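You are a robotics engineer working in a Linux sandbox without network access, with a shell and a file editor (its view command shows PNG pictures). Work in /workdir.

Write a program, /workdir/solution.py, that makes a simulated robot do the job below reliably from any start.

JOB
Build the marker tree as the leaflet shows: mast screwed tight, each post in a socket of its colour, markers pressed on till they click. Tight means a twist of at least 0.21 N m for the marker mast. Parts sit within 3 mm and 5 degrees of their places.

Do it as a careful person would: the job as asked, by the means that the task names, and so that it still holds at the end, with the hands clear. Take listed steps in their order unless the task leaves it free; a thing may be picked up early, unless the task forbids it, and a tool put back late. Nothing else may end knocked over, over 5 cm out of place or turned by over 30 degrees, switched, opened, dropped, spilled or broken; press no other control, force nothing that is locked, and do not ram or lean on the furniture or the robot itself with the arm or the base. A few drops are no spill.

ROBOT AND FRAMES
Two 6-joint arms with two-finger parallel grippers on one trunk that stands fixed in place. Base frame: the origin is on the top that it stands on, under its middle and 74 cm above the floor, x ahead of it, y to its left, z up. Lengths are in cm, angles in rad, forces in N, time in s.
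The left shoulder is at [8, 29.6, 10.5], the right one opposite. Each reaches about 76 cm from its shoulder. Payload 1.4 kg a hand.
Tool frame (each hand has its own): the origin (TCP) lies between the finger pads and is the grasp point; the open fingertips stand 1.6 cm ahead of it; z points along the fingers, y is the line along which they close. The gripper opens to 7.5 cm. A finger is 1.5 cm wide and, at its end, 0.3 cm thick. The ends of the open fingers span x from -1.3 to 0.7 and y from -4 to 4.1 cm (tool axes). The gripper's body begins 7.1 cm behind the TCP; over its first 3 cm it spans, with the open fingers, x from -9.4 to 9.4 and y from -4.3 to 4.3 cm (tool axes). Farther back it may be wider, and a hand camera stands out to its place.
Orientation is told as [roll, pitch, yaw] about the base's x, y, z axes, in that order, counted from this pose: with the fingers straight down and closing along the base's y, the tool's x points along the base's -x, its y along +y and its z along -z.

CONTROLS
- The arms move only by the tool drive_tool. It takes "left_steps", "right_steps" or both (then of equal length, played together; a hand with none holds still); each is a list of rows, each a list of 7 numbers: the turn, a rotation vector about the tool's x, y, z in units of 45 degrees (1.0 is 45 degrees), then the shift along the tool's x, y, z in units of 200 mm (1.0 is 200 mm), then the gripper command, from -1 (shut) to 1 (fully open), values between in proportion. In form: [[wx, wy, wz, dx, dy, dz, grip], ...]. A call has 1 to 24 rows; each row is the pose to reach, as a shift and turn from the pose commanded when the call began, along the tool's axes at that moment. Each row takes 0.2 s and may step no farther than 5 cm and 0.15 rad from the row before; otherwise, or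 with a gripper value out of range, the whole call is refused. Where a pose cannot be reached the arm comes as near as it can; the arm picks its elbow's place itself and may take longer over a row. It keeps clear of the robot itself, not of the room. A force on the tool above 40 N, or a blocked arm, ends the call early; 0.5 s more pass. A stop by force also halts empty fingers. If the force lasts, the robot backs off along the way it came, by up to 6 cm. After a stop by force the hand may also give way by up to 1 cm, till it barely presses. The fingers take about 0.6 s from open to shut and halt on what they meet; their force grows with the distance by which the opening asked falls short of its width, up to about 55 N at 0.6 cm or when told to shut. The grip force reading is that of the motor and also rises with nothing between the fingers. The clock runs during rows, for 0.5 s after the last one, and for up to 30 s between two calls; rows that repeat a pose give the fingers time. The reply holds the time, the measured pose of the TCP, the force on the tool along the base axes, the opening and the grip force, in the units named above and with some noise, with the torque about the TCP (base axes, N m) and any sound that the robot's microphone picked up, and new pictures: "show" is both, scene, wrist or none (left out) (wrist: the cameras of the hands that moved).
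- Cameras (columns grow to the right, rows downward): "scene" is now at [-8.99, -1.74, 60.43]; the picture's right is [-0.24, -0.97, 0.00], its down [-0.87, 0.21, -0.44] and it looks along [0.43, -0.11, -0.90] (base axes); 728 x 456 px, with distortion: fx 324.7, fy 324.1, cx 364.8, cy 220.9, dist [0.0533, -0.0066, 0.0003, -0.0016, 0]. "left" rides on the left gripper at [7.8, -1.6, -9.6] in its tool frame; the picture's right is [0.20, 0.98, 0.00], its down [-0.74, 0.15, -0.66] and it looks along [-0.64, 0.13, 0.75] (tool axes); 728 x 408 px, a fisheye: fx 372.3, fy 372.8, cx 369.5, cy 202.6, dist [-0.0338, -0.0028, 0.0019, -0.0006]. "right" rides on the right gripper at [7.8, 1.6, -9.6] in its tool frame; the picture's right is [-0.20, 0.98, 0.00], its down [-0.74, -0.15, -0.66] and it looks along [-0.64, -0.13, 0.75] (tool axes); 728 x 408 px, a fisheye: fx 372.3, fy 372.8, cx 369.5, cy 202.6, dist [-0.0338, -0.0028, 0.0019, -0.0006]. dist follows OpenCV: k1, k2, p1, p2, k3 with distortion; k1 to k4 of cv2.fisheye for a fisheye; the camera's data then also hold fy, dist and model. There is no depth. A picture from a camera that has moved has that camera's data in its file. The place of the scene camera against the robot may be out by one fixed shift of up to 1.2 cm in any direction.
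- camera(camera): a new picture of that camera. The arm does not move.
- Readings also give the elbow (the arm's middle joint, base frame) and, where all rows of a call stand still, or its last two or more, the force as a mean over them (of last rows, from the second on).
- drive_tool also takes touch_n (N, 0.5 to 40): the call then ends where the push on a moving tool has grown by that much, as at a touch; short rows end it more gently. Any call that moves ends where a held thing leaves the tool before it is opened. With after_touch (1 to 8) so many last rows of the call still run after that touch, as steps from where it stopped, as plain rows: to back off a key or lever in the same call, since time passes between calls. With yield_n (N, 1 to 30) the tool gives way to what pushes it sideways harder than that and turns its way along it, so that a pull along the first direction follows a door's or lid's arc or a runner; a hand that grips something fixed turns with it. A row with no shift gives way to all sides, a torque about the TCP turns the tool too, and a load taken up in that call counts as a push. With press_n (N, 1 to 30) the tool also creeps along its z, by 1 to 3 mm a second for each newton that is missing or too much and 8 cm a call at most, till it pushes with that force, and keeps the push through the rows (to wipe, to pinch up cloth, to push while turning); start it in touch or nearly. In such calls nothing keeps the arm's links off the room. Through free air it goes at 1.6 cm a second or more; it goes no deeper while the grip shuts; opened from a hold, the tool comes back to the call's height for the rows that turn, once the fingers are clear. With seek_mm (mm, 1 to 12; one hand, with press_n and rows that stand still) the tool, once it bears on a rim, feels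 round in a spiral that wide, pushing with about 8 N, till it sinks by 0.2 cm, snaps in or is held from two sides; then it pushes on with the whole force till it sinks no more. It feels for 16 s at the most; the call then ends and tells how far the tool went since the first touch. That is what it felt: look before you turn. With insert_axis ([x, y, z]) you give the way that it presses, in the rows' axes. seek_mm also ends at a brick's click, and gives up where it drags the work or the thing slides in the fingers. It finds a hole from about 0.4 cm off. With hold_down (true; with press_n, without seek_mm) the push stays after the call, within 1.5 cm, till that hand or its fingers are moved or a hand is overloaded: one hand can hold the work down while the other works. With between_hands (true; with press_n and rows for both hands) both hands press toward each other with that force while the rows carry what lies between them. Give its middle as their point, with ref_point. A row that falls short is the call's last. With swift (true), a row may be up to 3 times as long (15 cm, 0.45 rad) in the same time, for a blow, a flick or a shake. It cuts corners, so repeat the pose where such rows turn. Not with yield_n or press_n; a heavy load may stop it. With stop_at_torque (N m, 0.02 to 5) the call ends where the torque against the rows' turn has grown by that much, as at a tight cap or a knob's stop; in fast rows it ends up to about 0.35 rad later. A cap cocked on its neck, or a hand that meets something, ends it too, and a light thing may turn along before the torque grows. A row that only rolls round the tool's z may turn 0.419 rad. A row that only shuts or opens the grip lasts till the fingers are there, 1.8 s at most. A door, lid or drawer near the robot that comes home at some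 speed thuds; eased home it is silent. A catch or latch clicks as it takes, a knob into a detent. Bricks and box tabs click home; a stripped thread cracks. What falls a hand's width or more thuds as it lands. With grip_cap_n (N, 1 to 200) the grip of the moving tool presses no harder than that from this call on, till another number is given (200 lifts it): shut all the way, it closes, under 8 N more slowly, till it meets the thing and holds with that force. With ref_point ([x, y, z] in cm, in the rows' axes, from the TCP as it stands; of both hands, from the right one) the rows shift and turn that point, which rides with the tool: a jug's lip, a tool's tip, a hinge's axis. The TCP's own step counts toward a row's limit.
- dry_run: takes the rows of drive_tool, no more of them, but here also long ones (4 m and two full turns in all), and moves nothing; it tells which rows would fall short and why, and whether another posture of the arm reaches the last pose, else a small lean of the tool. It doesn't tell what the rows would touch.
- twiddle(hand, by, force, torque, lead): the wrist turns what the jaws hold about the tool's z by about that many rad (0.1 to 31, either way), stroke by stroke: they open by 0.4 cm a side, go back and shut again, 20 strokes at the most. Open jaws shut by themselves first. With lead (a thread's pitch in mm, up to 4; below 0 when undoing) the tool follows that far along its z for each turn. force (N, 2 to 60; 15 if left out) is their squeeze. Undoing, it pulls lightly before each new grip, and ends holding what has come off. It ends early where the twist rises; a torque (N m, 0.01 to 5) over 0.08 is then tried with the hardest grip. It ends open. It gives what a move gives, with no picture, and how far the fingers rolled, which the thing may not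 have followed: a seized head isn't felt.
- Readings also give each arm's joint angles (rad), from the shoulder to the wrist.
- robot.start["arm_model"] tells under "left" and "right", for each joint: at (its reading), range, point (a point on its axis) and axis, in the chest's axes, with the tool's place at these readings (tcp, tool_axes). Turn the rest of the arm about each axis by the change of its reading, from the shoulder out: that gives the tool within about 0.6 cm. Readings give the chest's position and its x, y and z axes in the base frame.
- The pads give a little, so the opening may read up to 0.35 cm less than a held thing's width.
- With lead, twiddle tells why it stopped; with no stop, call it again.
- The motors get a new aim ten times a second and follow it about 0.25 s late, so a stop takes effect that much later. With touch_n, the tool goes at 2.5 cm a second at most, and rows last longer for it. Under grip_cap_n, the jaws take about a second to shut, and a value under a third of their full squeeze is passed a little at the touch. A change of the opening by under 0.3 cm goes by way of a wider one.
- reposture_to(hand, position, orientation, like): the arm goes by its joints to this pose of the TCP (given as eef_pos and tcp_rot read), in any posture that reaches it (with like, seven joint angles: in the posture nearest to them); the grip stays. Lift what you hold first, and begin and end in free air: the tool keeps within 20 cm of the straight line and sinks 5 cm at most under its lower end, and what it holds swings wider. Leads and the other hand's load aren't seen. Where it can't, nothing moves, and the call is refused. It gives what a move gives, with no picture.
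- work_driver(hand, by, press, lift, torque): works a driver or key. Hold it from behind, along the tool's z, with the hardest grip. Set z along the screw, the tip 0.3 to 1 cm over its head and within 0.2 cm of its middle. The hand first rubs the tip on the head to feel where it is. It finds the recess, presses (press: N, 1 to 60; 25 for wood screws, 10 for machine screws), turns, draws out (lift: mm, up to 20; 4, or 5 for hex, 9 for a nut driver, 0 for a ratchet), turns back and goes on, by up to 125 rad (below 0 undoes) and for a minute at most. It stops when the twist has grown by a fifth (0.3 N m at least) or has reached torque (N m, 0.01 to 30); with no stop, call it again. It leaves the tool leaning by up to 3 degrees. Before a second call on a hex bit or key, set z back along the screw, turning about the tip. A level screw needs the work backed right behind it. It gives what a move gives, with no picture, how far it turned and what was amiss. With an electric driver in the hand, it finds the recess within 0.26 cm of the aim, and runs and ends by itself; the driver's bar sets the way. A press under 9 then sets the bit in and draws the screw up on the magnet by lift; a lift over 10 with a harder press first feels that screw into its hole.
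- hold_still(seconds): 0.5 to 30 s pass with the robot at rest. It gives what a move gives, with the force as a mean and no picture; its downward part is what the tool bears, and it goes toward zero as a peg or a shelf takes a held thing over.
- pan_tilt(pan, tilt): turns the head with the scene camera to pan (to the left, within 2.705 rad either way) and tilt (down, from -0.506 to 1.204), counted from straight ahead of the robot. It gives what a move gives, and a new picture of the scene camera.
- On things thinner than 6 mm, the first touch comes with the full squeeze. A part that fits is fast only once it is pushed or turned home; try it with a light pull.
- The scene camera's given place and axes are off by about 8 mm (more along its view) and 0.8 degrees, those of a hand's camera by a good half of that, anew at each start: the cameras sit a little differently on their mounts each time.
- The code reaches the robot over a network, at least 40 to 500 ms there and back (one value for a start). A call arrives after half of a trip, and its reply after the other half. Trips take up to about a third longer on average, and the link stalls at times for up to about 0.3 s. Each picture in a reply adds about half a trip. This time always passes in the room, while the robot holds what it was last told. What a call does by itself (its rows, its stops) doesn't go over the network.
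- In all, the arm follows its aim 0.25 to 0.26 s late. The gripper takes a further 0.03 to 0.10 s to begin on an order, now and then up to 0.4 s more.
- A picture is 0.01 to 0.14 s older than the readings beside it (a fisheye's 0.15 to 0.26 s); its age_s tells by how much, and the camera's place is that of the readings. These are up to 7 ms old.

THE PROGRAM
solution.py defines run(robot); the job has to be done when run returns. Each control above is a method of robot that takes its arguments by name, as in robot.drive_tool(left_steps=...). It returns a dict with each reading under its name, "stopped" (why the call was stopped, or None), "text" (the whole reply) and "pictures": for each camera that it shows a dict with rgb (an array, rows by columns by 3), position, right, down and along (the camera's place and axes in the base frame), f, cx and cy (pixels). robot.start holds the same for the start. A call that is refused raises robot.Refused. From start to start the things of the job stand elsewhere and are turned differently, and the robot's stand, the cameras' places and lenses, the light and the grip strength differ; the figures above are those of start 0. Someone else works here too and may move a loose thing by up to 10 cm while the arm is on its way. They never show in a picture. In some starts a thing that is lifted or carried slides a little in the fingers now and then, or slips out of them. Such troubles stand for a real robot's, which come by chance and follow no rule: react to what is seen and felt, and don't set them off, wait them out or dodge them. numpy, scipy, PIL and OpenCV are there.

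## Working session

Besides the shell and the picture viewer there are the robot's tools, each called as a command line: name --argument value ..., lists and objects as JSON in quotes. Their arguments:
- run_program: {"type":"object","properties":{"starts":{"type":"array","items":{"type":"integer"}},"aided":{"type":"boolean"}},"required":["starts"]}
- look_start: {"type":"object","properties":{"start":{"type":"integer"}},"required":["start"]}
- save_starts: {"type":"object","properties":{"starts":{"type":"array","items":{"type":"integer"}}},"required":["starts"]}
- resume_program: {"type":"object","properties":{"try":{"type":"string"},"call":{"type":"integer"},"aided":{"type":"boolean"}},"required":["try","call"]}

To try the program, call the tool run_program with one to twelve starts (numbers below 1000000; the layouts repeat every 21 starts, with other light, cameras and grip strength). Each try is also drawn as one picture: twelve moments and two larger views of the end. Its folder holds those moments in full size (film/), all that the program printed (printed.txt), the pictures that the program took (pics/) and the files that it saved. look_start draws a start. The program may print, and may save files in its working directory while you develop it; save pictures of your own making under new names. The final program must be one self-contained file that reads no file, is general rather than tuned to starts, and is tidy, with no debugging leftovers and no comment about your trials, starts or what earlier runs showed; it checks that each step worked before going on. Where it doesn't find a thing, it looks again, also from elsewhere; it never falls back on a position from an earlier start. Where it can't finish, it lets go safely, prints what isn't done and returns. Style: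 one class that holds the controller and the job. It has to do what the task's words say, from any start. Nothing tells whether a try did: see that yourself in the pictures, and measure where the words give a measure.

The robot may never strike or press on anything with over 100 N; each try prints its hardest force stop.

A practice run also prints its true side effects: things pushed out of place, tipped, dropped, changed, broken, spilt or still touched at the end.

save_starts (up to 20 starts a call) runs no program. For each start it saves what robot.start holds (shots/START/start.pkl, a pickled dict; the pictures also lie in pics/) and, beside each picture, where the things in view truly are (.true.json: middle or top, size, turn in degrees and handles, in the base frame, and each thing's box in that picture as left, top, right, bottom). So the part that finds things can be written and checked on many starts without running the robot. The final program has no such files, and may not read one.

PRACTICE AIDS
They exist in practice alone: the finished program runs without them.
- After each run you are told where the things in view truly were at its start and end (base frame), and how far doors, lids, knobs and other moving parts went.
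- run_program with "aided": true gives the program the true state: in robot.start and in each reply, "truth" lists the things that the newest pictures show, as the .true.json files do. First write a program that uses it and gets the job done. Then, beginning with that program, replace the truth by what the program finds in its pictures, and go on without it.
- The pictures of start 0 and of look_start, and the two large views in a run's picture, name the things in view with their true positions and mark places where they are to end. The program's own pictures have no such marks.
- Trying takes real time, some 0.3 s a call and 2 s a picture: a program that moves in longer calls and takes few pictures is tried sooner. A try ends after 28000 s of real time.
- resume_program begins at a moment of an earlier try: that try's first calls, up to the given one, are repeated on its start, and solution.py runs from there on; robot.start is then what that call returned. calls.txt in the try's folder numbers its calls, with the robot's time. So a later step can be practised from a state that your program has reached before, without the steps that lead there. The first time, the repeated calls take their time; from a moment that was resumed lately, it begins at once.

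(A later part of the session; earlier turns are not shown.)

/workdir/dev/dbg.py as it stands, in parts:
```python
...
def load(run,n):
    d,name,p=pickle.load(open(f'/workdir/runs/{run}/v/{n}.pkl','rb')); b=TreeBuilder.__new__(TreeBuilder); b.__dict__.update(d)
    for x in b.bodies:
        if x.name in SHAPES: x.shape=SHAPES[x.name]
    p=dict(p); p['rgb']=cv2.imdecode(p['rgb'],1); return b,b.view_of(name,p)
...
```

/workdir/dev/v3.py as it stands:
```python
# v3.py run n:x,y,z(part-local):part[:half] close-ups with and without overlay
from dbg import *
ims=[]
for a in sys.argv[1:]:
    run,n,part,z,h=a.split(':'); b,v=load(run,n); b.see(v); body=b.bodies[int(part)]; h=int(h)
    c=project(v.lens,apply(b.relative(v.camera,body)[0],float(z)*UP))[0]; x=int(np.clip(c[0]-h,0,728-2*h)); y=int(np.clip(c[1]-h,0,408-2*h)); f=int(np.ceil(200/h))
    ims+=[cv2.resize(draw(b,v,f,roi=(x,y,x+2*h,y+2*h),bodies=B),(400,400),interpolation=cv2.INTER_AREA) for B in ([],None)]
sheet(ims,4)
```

View /workdir/dev/a.png

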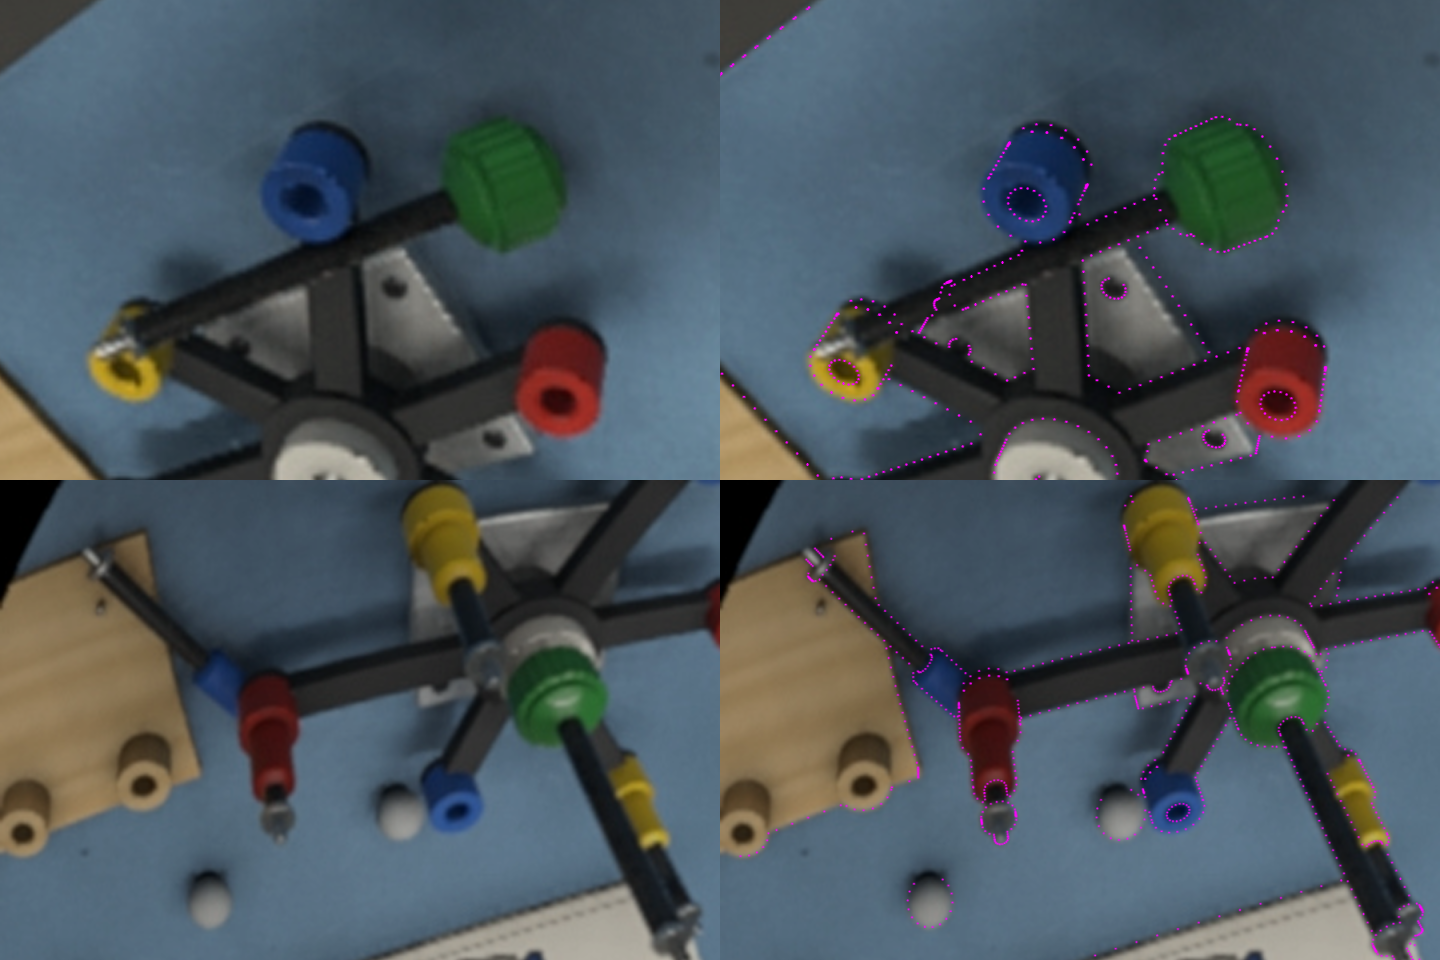

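```bash
cd /workdir/dev; export OMP_NUM_THREADS=1; rm -f a.png; grep -n "insert" ../runs/027_start28/trace.txt | head -8; awk '/mount mast/{f=1} f' ../runs/027_start28/trace.txt | grep -A42 -m1 " insert" | cut -c1-190; python v3.py 027_start18:135:20:1.5:100 027_start18:137:20:1.5:100
```

```text
117:[69 190s]   insert righ
154:[95 250s]   insert left
203:[132 350s]   insert righ
353:[273 712s]   insert righ
388:[295 764s]   insert righ
456:[346 887s]   insert left
499:[377 963s]   insert righ
533:[399 1021s]   insert righ
[132 350s]   insert righ
[133 350s]     pic 41 right mast:61 fing:91 base:92 rack:98 foot:86 spid:97 coll:89 rp21:97 bp22:98 yp23:91 rp24:96 bp25:89 yp26:96 sm27:99 sm29:87 sm30:99 sm32:91
[133 350s]       held [-0.23 -0.04  6.37] [-0.    0.03 -1.  ] off [0.04 0.03 1.84] tilt 0.0 sd [0.05 0.02 0.05]  E[-0.1 -0.1 -0. ] t2/0 
[133 350s]     line_up righ 0.60
[134 355s]       slide {'shake': 0.008} miss [ 0.01 -0.06 -0.08] F [-0.5 -0.2 -0.2] w 0.67 off [-0.01 -0.07  0.52] tilt 0.2 sd [0.06 0.03 0.05]
[135 355s]       pic 42 right mast:70 fing:90 base:84 rack:75 foot:89 spid:97 coll:92 rp21:92 bp22:97 yp23:94 rp24:95 bp25:83 yp26:89 sm27:99 sm29:88 sm30:99 sm32:99
[135 355s]         held [-0.23 -0.05  6.36] [ 0.    0.03 -1.  ] off [ 0.04 -0.11  0.53] tilt 0.1 sd [0.05 0.02 0.05]  E[-0.1 -0.1 -0. ] t1/0 
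[136 359s]       slide {'shake': 0.008} miss [ 0.06 -0.06 -0.17] F [-0.2 -0.9 -0.5] w 0.67 off [ 0.05 -0.08  0.43] tilt 0.2 sd [0.05 0.03 0.05]
[137 362s]       slide {'shake': 0.008} miss [ 0.02 -0.02  0.02] F [-1.8  0.4 -0.9] w 0.67 off [ 0.03 -0.03  0.62] tilt 0.1 sd [0.06 0.04 0.05]
[138 362s]       pic 43 right mast:77 fing:92 base:66 rack:78 foot:89 spid:97 coll:91 rp21:93 bp22:98 yp23:94 rp24:98 bp25:85 yp26:92 sm27:99 sm29:93 sm30:99 sm31:99 sm32:99
[138 362s]         held [-0.13 -0.01  6.15] [ 0.03  0.02 -1.  ] off [-0.12  0.1   0.84] tilt 1.7 sd [0.1  0.02 0.13] MOVED E[ 0.1 -0.1 -0.2] t2/2 
[139 367s]       slide {'shake': 0.008} miss [-0.08  0.08  0.01] F [0.4 0.1 0.1] w 0.67 off [-0.09  0.09  0.61] tilt 0.1 sd [0.1  0.03 0.13]
[140 370s]       slide {'shake': 0.008} miss [ 0.06 -0.05  0.03] F [-0.5 -0.4 -0.4] w 0.67 off [ 0.05 -0.04  0.63] tilt 0.1 sd [0.1  0.04 0.13]
[141 370s]       pic 44 right mast:80 fing:92 base:87 rack:70 foot:89 spid:96 coll:84 rp21:93 bp22:97 yp23:97 rp24:97 bp25:85 yp26:91 sm27:99 sm29:88 sm30:99 sm31:99 sm32:91
[141 370s]         held [-0.13 -0.01  6.14] [ 0.03  0.02 -1.  ] off [ 0.09 -0.05  0.65] tilt 0.1 sd [0.09 0.02 0.12]  E[ 0.2 -0.1 -0.2] t2/0 
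[142 376s]     slide {'shake': 0.006} miss [-0.08  0.11  0.36] F [1.8 2.2 3.7] w 0.7 off [-0.12  0.16  0.32] tilt 0.6 sd [0.09 0.03 0.12]
[143 380s]     slide {'push': 3, 'shake': 0.012} miss [-0.09  0.12  0.05] F [1.2 0.8 3.1] w 0.7 off [-0.13  0.16  0.31] tilt 0.6 sd [0.1  0.04 0.12]
[144 381s]     slide {'push': 1.5} miss [-0.09  0.14  0.31] F [2.6 1.2 4.1] w 0.7 off [-0.13  0.18  0.31] tilt 0.6 sd [0.1  0.04 0.12]
[145 382s]     slide {'push': 3} miss [-0.09  0.12  0.29] F [1.7 1.3 5.1] w 0.7 off [-0.11  0.16  0.29] tilt 0.5 sd [0.1  0.04 0.12]
[146 382s]     pic 45 right mast:68 fing:91 base:73 rack:69 foot:90 spid:97 coll:91 rp21:95 bp22:97 yp23:94 rp24:95 bp25:82 yp26:83 sm27:99 sm29:93 sm30:99 sm31:99 sm32:91
[146 382s]       held [-0.2  -0.04  6.14] [ 0.03  0.02 -1.  ] off [-0.14  0.15  0.29] tilt 0.2 sd [0.08 0.02 0.12]  E[ 0.1 -0.1 -0.3] t0/0 
[147 382s]     pic 46 right fing:91 base:81 rack:71 foot:90 spid:97 mast:83 coll:91 rp21:96 bp22:98 yp23:93 rp24:95 bp25:82 yp26:83 sm27:99 sm29:93 sm30:99 sm31:99 sm32:91
[147 382s]       rim off [-0.09  0.08  0.23] tilt 0.1 sd [0.05 0.02 0.06] E[ 0.1 -0.1 -0.2] t0/0 
[148 386s]     slide  miss [-0.2   0.01 -0.55] F [-2.4 -0.1 -5.6] w 0.7 off [-0.23  0.01  0.3 ] tilt 0.2 sd [0.05 0.03 0.06]
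[148 386s]     line_up righ 0.60
[149 390s]       slide {'shake': 0.008} miss [-0.13  0.06 -0.32] F [-1.5  0.3 -2.6] w 0.68 off [-0.2   0.02  0.28] tilt 0.7 sd [0.06 0.04 0.06]
[150 393s]       slide {'shake': 0.008} miss [-0.12  0.06 -0.33] F [-0.5  3.2 -2.2] w 0.68 off [-0.15  0.04  0.27] tilt 0.4 sd [0.06 0.04 0.06]
[151 396s]       slide {'shake': 0.008} miss [-0.11  0.06 -0.32] F [-0.4  2.  -2. ] w 0.68 off [-0.16  0.03  0.28] tilt 0.5 sd [0.06 0.04 0.06]
[152 400s]       slide {'shake': 0.008} miss [-0.09  0.03 -0.32] F [-1.3  1.5 -3.8] w 0.68 off [-0.16 -0.01  0.28] tilt 0.7 sd [0.06 0.04 0.06]
[153 400s]       pic 47 right mast:75 fing:92 base:81 rack:77 foot:90 spid:96 coll:85 rp21:92 bp22:94 yp23:91 rp24:98 bp25:83 yp26:84 sm27:99 sm29:93 sm30:99 sm31:99 sm32:91
[153 400s]         held [-0.32 -0.06  6.2 ] [ 0.04  0.02 -1.  ] off [-0.12  0.03  0.27] tilt 0.5 sd [0.05 0.02 0.06]  E[ 0.  -0.1 -0.3] t0/0 
[154 404s]       slide {'shake': 0.008} miss [-0.11  0.03 -0.32] F [ 0.   1.8 -5.6] w 0.68 off [-0.19  0.    0.28] tilt 0.7 sd [0.06 0.03 0.06]
[155 408s]       slide {'shake': 0.008} miss [-0.1   0.03 -0.31] F [-2.5 -0.1 -6.2] w 0.68 off [-0.16  0.01  0.29] tilt 0.6 sd [0.06 0.04 0.06]
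[156 411s]       slide {'shake': 0.008} miss [-0.06  0.02 -0.31] F [ 0.3  3.2 -4.5] w 0.68 off [-0.1   0.02  0.29] tilt 0.4 sd [0.06 0.04 0.06]
[157 415s]       slide {'shake': 0.008} miss [-0.06  0.01 -0.3 ] F [-3.4  0.5 -7.3] w 0.68 off [-0.1 -0.   0.3] tilt 0.4 sd [0.06 0.04 0.06]
[158 415s]       pic 48 right mast:78 fing:91 base:82 rack:71 foot:90 spid:97 coll:91 rp21:97 bp22:98 yp23:93 rp24:99 bp25:83 yp26:84 sm27:99 sm29:93 sm30:99 sm31:99 sm32:99
[158 415s]         held [-0.34 -0.05  6.19] [ 0.04  0.02 -1.  ] off [-0.1   0.03  0.3 ] tilt 0.3 sd [0.05 0.02 0.06]  E[ 0.  -0.  -0.3] t0/0 
[159 419s]       slide {'shake': 0.008} miss [-0.04 -0.01 -0.29] F [-0.9  1.6 -7. ] w 0.68 off [-0.08 -0.05  0.31] tilt 0.5 sd [0.06 0.03 0.06]
[160 422s]       slide {'shake': 0.008} miss [-0.02 -0.01 -0.29] F [ 0.3  3.7 -6.3] w 0.68 off [-0.05 -0.04  0.31] tilt 0.4 sd [0.06 0.04 0.06]
[161 426s]       slide {'shake': 0.008} miss [-0.02 -0.03 -0.26] F [-1.3  2.7 -7.7] w 0.68 off [-0.06 -0.06  0.34] tilt 0.5 sd [0.06 0.04 0.07]
[162 429s]       slide {'shake': 0.008} miss [-0.04 -0.03 -0.25] F [-2.1  0.8 -8.9] w 0.68 off [-0.09 -0.07  0.35] tilt 0.6 sd [0.07 0.04 0.07]
[163 429s]       pic 49 right mast:78 fing:92 base:86 rack:76 foot:90 spid:97 coll:79 rp21:89 bp22:97 yp23:94 rp24:98 bp25:82 yp26:84 sm27:99 sm29:88 sm30:99 sm31:90 sm32:91
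[163 429s]         held [-0.34 -0.03  6.19] [ 0.04  0.01 -1.  ] off [-0.08  0.02  0.33] tilt 0.2 sd [0.05 0.02 0.06]  E[ 0.  -0.  -0.3] t0/0 
```

View /workdir/dev/a.png

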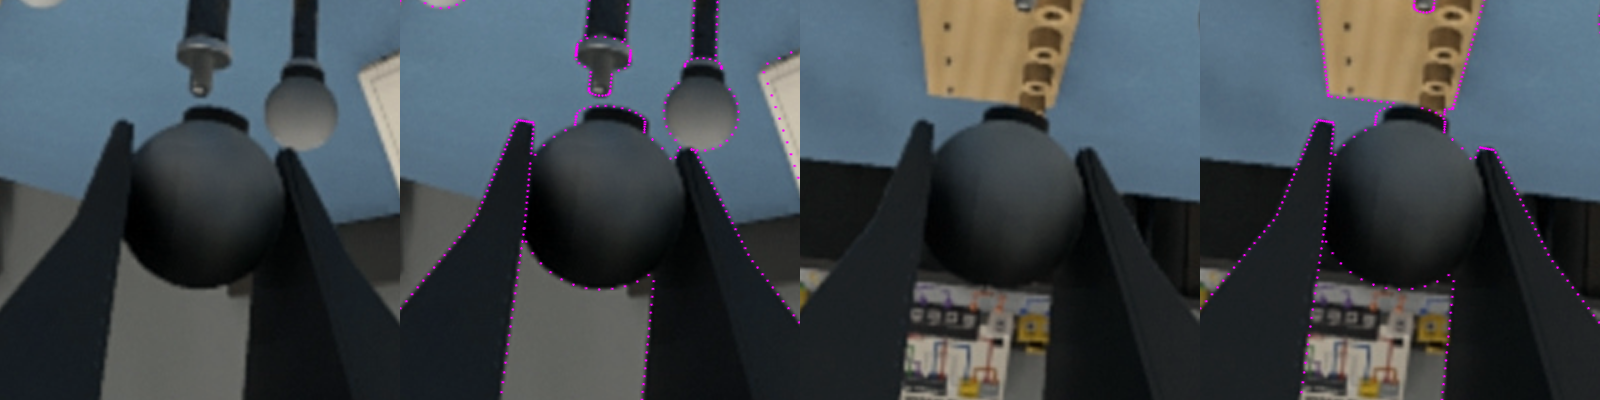

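```bash
cd /workdir/dev; cat x13.py ed.py; grep -v "pic \|slide" ../runs/029_start12/trace.txt | head -30 | cut -c1-200; grep "pic " ../runs/029_start12/trace.txt | head -12 | cut -c1-200
```

```text
def run(robot):
    d=restore_pic(robot,'027_start12',95); h=d.hands[0]; p=h.held; how=HANDLING[p.name]
    d.check_load(h); print(d.off(h),d.terr(p))
    c=d.seat_of(p)[:3,3]
    v=d.see(d.pan(np.arctan2(c[1],c[0]+15),1.1)); print('scene',v.scores.get(p.number),d.off(h),d.terr(p))
    tried=[]
    for k in range(3):
        v=d.take_best_view([d.other(h)],c[None],np.ones(1),tried)
        if v is not None: d.see(v); print('other',norm(d.relative(v.camera,p)[0][:3,3]),v.scores.get(p.number),d.off(h),d.terr(p))
    d.insert(h); print('in',d.off(h),d.terr(p))
def sub(path,a,b):
    path='/workdir/dev/'+path; s=open(path).read(); assert s.count(a)==1,(path,s.count(a),a); open(path,'w').write(s.replace(a,b))
def between(path,start,end,new):
    path='/workdir/dev/'+path; s=open(path).read(); i=s.index(start); j=s.index(end,i+1) if end else len(s); open(path,'w').write(s[:i]+new+s[j:])
[370 936s]   held [ 2.25 -0.03  2.73] [-0.82  0.   -0.57] off [-0.08  0.02  1.64] tilt 0.1 sd [0.15 0.02 0.04]  E[0.2 0.2 0. ] t1/0 E[-0.  -0.9 -0.1] t0/0
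[371 938s] travel righ [ 0.51  0.55  1.1   1.06  1.1  -0.99]
[374 947s] travel righ [ 1.7  -0.69  2.32  1.24  2.22 -0.81]
[377 955s] travel righ [ 0.51 -0.52  2.16  0.98  1.32  0.09]
[380 962s] insert left
[381 962s]     held [ 2.07 -0.01  2.89] [-0.83  0.   -0.56] off [-0.25  0.23  1.71] tilt 0.5 sd [0.04 0.02 0.02]  E[ 0.1  0.  -0.1] t1/0 E[ 0.  -0.9 -0.1] t0/0
[381 962s]   line_up left 1.68
[384 971s]       held [ 2.07 -0.01  2.9 ] [-0.83  0.   -0.56] off [0.03 0.03 1.74] tilt 0.2 sd [0.05 0.02 0.02]  E[-0.  -0.  -0.1] t0/0 E[ 0.  -0.9 -0.1] t0/0
[370 936s] pic 96 left bp22:76 fing:93 base:35 spid:86 mast:67 coll:93 rp21:72 yp23:66 rp24:61 yp26:71
[371 938s] pic 97 scene base:93 rack:97 foot:90 foot:92 spid:92 mast:77 yp23:99 rp24:87 bp25:94 yp26:96 lm20:93 sm27:99 sm28:99 sm29:99 sm30:99 sm31:99 sm32:99
[374 947s] pic 98 right fing:94 base:65 foot:99 spid:98 mast:45 coll:87 rp21:88 bp22:75 yp23:94 yp26:99 sm32:99
[377 955s] pic 99 right fing:99 rack:97 foot:51 foot:78 spid:97 coll:76 rp21:80 bp22:68 rp24:96 yp26:96 sm27:77 sm32:99
[380 962s] pic 100 right fing:95 rack:97 spid:95 rp21:94 bp22:91 rp24:98 bp25:93 yp26:97 sm29:85 sm32:99
[381 962s]   pic 101 left bp22:62 fing:94 base:35 spid:83 mast:66 coll:90 rp21:75 yp23:68 rp24:59 yp26:71
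[384 971s]     pic 102 left bp22:66 fing:93 base:31 spid:85 mast:68 coll:97 rp21:75 yp23:66 rp24:58 yp26:70 sm32:17
```

```bash
cd /workdir/runs; for d in 0[12]*_start*; do [ -f $d/trace.txt ] || continue; if grep -q "thud\|left the fingers\|leaves the\|slipped" $d/trace.txt; then echo "== $d"; grep -n "thud\|left the fingers\|DEV DROP\|slipped" $d/trace.txt | head -4 | cut -c1-220; fi; done
```

```text
== 025_start3
657:[476 1336s]       TEXT drive_tool None ['heard: thud']
== 025_start4
569:[416 1069s]       TEXT drive_tool None ['heard: thud']
== 027_start12
418:[321 789s]       TEXT drive_tool None ['heard: thud']
419:[322 790s]       RAISE DEV DROP of blue post at [30.66 -1.61 10.88]
== 027_start18
711:[507 1170s]       TEXT drive_tool None ['heard: thud']
712:[508 1171s]       RAISE DEV DROP of large marker at [29.64  4.48 14.3 ]
```

```bash
cd /workdir/runs; ls | tr '\n' ' '; grep -il "slip\|left the\|leaves" */printed.txt */trace.txt */calls.txt 2>/dev/null; for d in 026_start* 027_start*; do echo "== $d $(grep -c . $d/printed.txt)"; grep "^\[" $d/printed.txt | cut -d']' -f2 | cut -c1-90 | sort | uniq -c; done
```

```text
003_start1 004_start1 005_start1 005_start22 006_start1 007_start1 008_start0 008_start1 009_start0 010_start1 011_start1 012_start1 013_start1 014_start1 015_start1 016_start1 017_start1 018_start1 019_start10 019_start11 019_start2 019_start3 019_start4 019_start5 019_start6 019_start7 019_start8 019_start9 020_start0 020_start1 020_start12 020_start13 020_start14 020_start15 020_start16 020_start17 020_start18 020_start19 020_start20 021_start1 022_start2 023_start2 024_start2 025_start2 025_start3 025_start4 026_start0 026_start1 026_start10 026_start16 026_start20 026_start3 026_start4 026_start5 026_start6 026_start7 026_start8 026_start9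 027_start11 027_start12 027_start13 027_start14 027_start15 027_start17 027_start18 027_start19 027_start2 027_start28 027_start30 027_start5 028_start12 029_start12 026_start1/printed.txt
026_start1/trace.txt
== 026_start0 5
      1  grasp: the spider isn't where it was
      1  pick: the small marker can't be made out in the fingers
== 026_start1 5
      1  pick: the small marker can't be made out in the fingers
      1  travel: the left arm stopped short: stopped in row 10 (left hand): the held thing left th
== 026_start10 7
      1  grasp: the left arm stopped short: out of reach
      3  grasp: the small marker isn't where it was
== 026_start16 5
      1  insert: the right arm stopped short: out of reach
      1  screw: the right arm stopped short: out of reach
== 026_start20 4
      1  grasp: the left arm stopped short: out of reach
== 026_start3 7
      2  grasp: the small marker isn't where it was
      2  insert: the small marker can't be made out in the fingers
== 026_start4 3
== 026_start5 16
      1  grasp: the collar isn't where it was
     12  mount: no way to grasp the collar
== 026_start6 5
      1  grasp: the small marker isn't between the fingers
      1  grasp: the small marker isn't where it was
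== 026_start7 4
      1  pick: the small marker can't be made out in the fingers
== 026_start8 4
      1  grasp: the spider isn't where it was
== 026_start9 16
      1  grasp: the collar isn't where it was
     12  search: not found: collar
== 027_start11 5
      1  travel: DEV DROP of mast at [21.71  1.74 11.1 
== 027_start12 17
     11  insert: the blue post doesn't go onto its seat
      1  let_go: the left arm stopped short: out of reach
      1  travel: DEV DROP of blue post at [30.66 -1.61 10.88
== 027_start13 7
      1  insert: the blue post doesn't go onto its seat
      1  insert: the right arm stopped short: out of reach
      1  travel: DEV DROP of yellow post at [ 40.05 -16.45  11.58
== 027_start14 5
      1  travel: DEV DROP of collar at [ 27.83 -23.3    8.  
== 027_start15 16
      1  grasp: the spider isn't between the fingers
      4  grasp: the spider isn't where it was
      7  mount: the spider can't be brought to its seat
== 027_start17 5
      1  grasp: the collar isn't where it was
== 027_start18 8
      2  insert: the large marker can't be made out in the fingers
      1  line_up: the large marker can't be made out in the fingers
      1  travel: DEV DROP of large marker at [29.64  4.48 14.3 
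== 027_start19 18
      1  grasp: the small marker isn't where it was
     12  mount: no way to grasp the mast
      1  travel: DEV DROP of mast at [ 20.11 -18.89  12.55
== 027_start2 5
      1  travel: DEV DROP of red post at [ 41.85 -29.31  10.06
== 027_start28 7
      1  grasp: the spider isn't where it was
      1  screw: a move was refused: row 1 steps farther than a row can; nothing moved
      1  travel: DEV DROP of yellow post at [ 35.45 -11.82  10.98
== 027_start30 17
     12  mount: no way to grasp the blue post
      1  travel: DEV DROP of blue post at [ 31.26 -25.84  11.38
== 027_start5 5
      1  travel: DEV DROP of small marker at [ 23.59 -26.84   9.25
```

```bash
cd /workdir/runs; grep -n "coll" 026_start9/trace.txt | grep -v "pic " | head -20 | cut -c1-160; python - <<'E'
import json
for s in (9,5):
    T={}
    for c in ('scene','left','right'):
        for t in json.load(open(f'/workdir/shots/{s}/pics/000_{c}.true.json'))['things']: T[t['name'],tuple(t['centre'])]=1
    print(s,[k for k in T if 'post' not in k[0]])
E
grep -n "coll" 027_start30/trace.txt | grep -v "pic " | head -20 | cut -c1-160; grep -n "coll" 027_start5/trace.txt | grep -v "pic " | head -12 | cut -c1-160
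```

```text
11:[5 10s]   found coll [16.43 26.23 -0.  ] 1.00 tilt 0
41:[32 93s] clear_away coll
96:[55 148s] mount coll
97:[55 148s]   plan coll relay  1.8 left z [-0.17 -0.12 -0.98] x [-0.79 -0.58  0.21] cpu 0.1
98:[55 148s]   plan coll direct  4.7 left z [-0.34 -0.25 -0.91] x [-0.73 -0.53  0.42] cpu 0.1
99:[55 148s]   pick coll .
100:[55 148s]     grasp left coll . [0.22 0.13 1.8 ]
104:[59 160s]       RAISE the collar isn't where it was
106:[59 160s] mount coll
107:[59 160s]   search (coll)
162:[131 409s]     RAISE not found: collar
164:[131 409s] mount coll
165:[131 409s]   search (coll)
220:[198 638s]     RAISE not found: collar
222:[198 638s] mount coll
223:[198 638s]   search (coll)
279:[275 907s]     RAISE not found: collar
281:[275 907s] mount coll
282:[275 907s]   search (coll)
337:[346 1152s]     RAISE not found: collar
9 [('marker spider', (27.2, 2.8, 1.0)), ('clamp collar', (16.3, 27.1, 0.5)), ('marker mast', (5.2, 6.8, 5.4)), ('small marker', (34.8, -22.0, 1.0)), ('small marker', (39.6, -38.3, 1.0)), ('small marker', (16.5, -54.3, 0.9)), ('small marker', (39.6, -47.8, 1.0)), ('small marker', (8.3, -12.5, 1.0)), ('small marker', (36.3, -30.3, 1.0)), ('large marker', (28.8, 19.7, 1.5))]
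5 [('marker spider', (18.2, -9.5, 1.0)), ('clamp collar', (22.7, 19.0, 0.5)), ('marker mast', (43.2, 15.7, 5.4)), ('small marker', (5.7, -49.8, 1.0)), ('small marker', (5.3, -45.6, 1.0)), ('small marker', (13.5, -29.1, 1.0)), ('small marker', (14.8, -46.1, 1.0)), ('small marker', (34.9, -65.7, 1.0)), ('large marker', (39.2, -10.8, 1.5)), ('leaflet', (59.6, -16.8, 13.3))]
11:[5 10s]   found coll [16.24 27.17 -0.  ] 0.85 tilt 0
41:[29 83s] clear_away coll
99:[56 152s] mount coll
100:[56 152s]   plan coll relay  1.8 left z [-0.18 -0.1  -0.98] x [-0.85 -0.48  0.21] cpu 0.1
101:[56 152s]   plan coll direct  4.6 left z [-0.37 -0.21 -0.91] x [-0.79 -0.45  0.42] cpu 0.1
102:[56 152s]   pick coll .
103:[56 152s]     grasp left coll . [-0.22  0.13  1.8 ]
137:[84 223s]   confirm coll
139:[85 223s] CHECKPOINT coll call 85
11:[5 9s]   found coll [22.82 19.03 -0.  ] 0.83 tilt 0
41:[31 100s] clear_away coll
95:[54 155s] mount coll
96:[54 155s]   plan coll relay  1.1 left z [ 0.06 -0.2  -0.98] x [-0.27  0.94 -0.21] cpu 0.1
97:[54 155s]   plan coll direct  2.3 right z [-0.01  0.37 -0.93] x [ 0.01 -0.93 -0.37] cpu 0.3
98:[54 155s]   pick coll .
99:[54 155s]     grasp righ coll . [ 0.34 -0.2   1.79]
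127:[75 206s]   confirm coll
129:[76 206s] CHECKPOINT coll call 76
```

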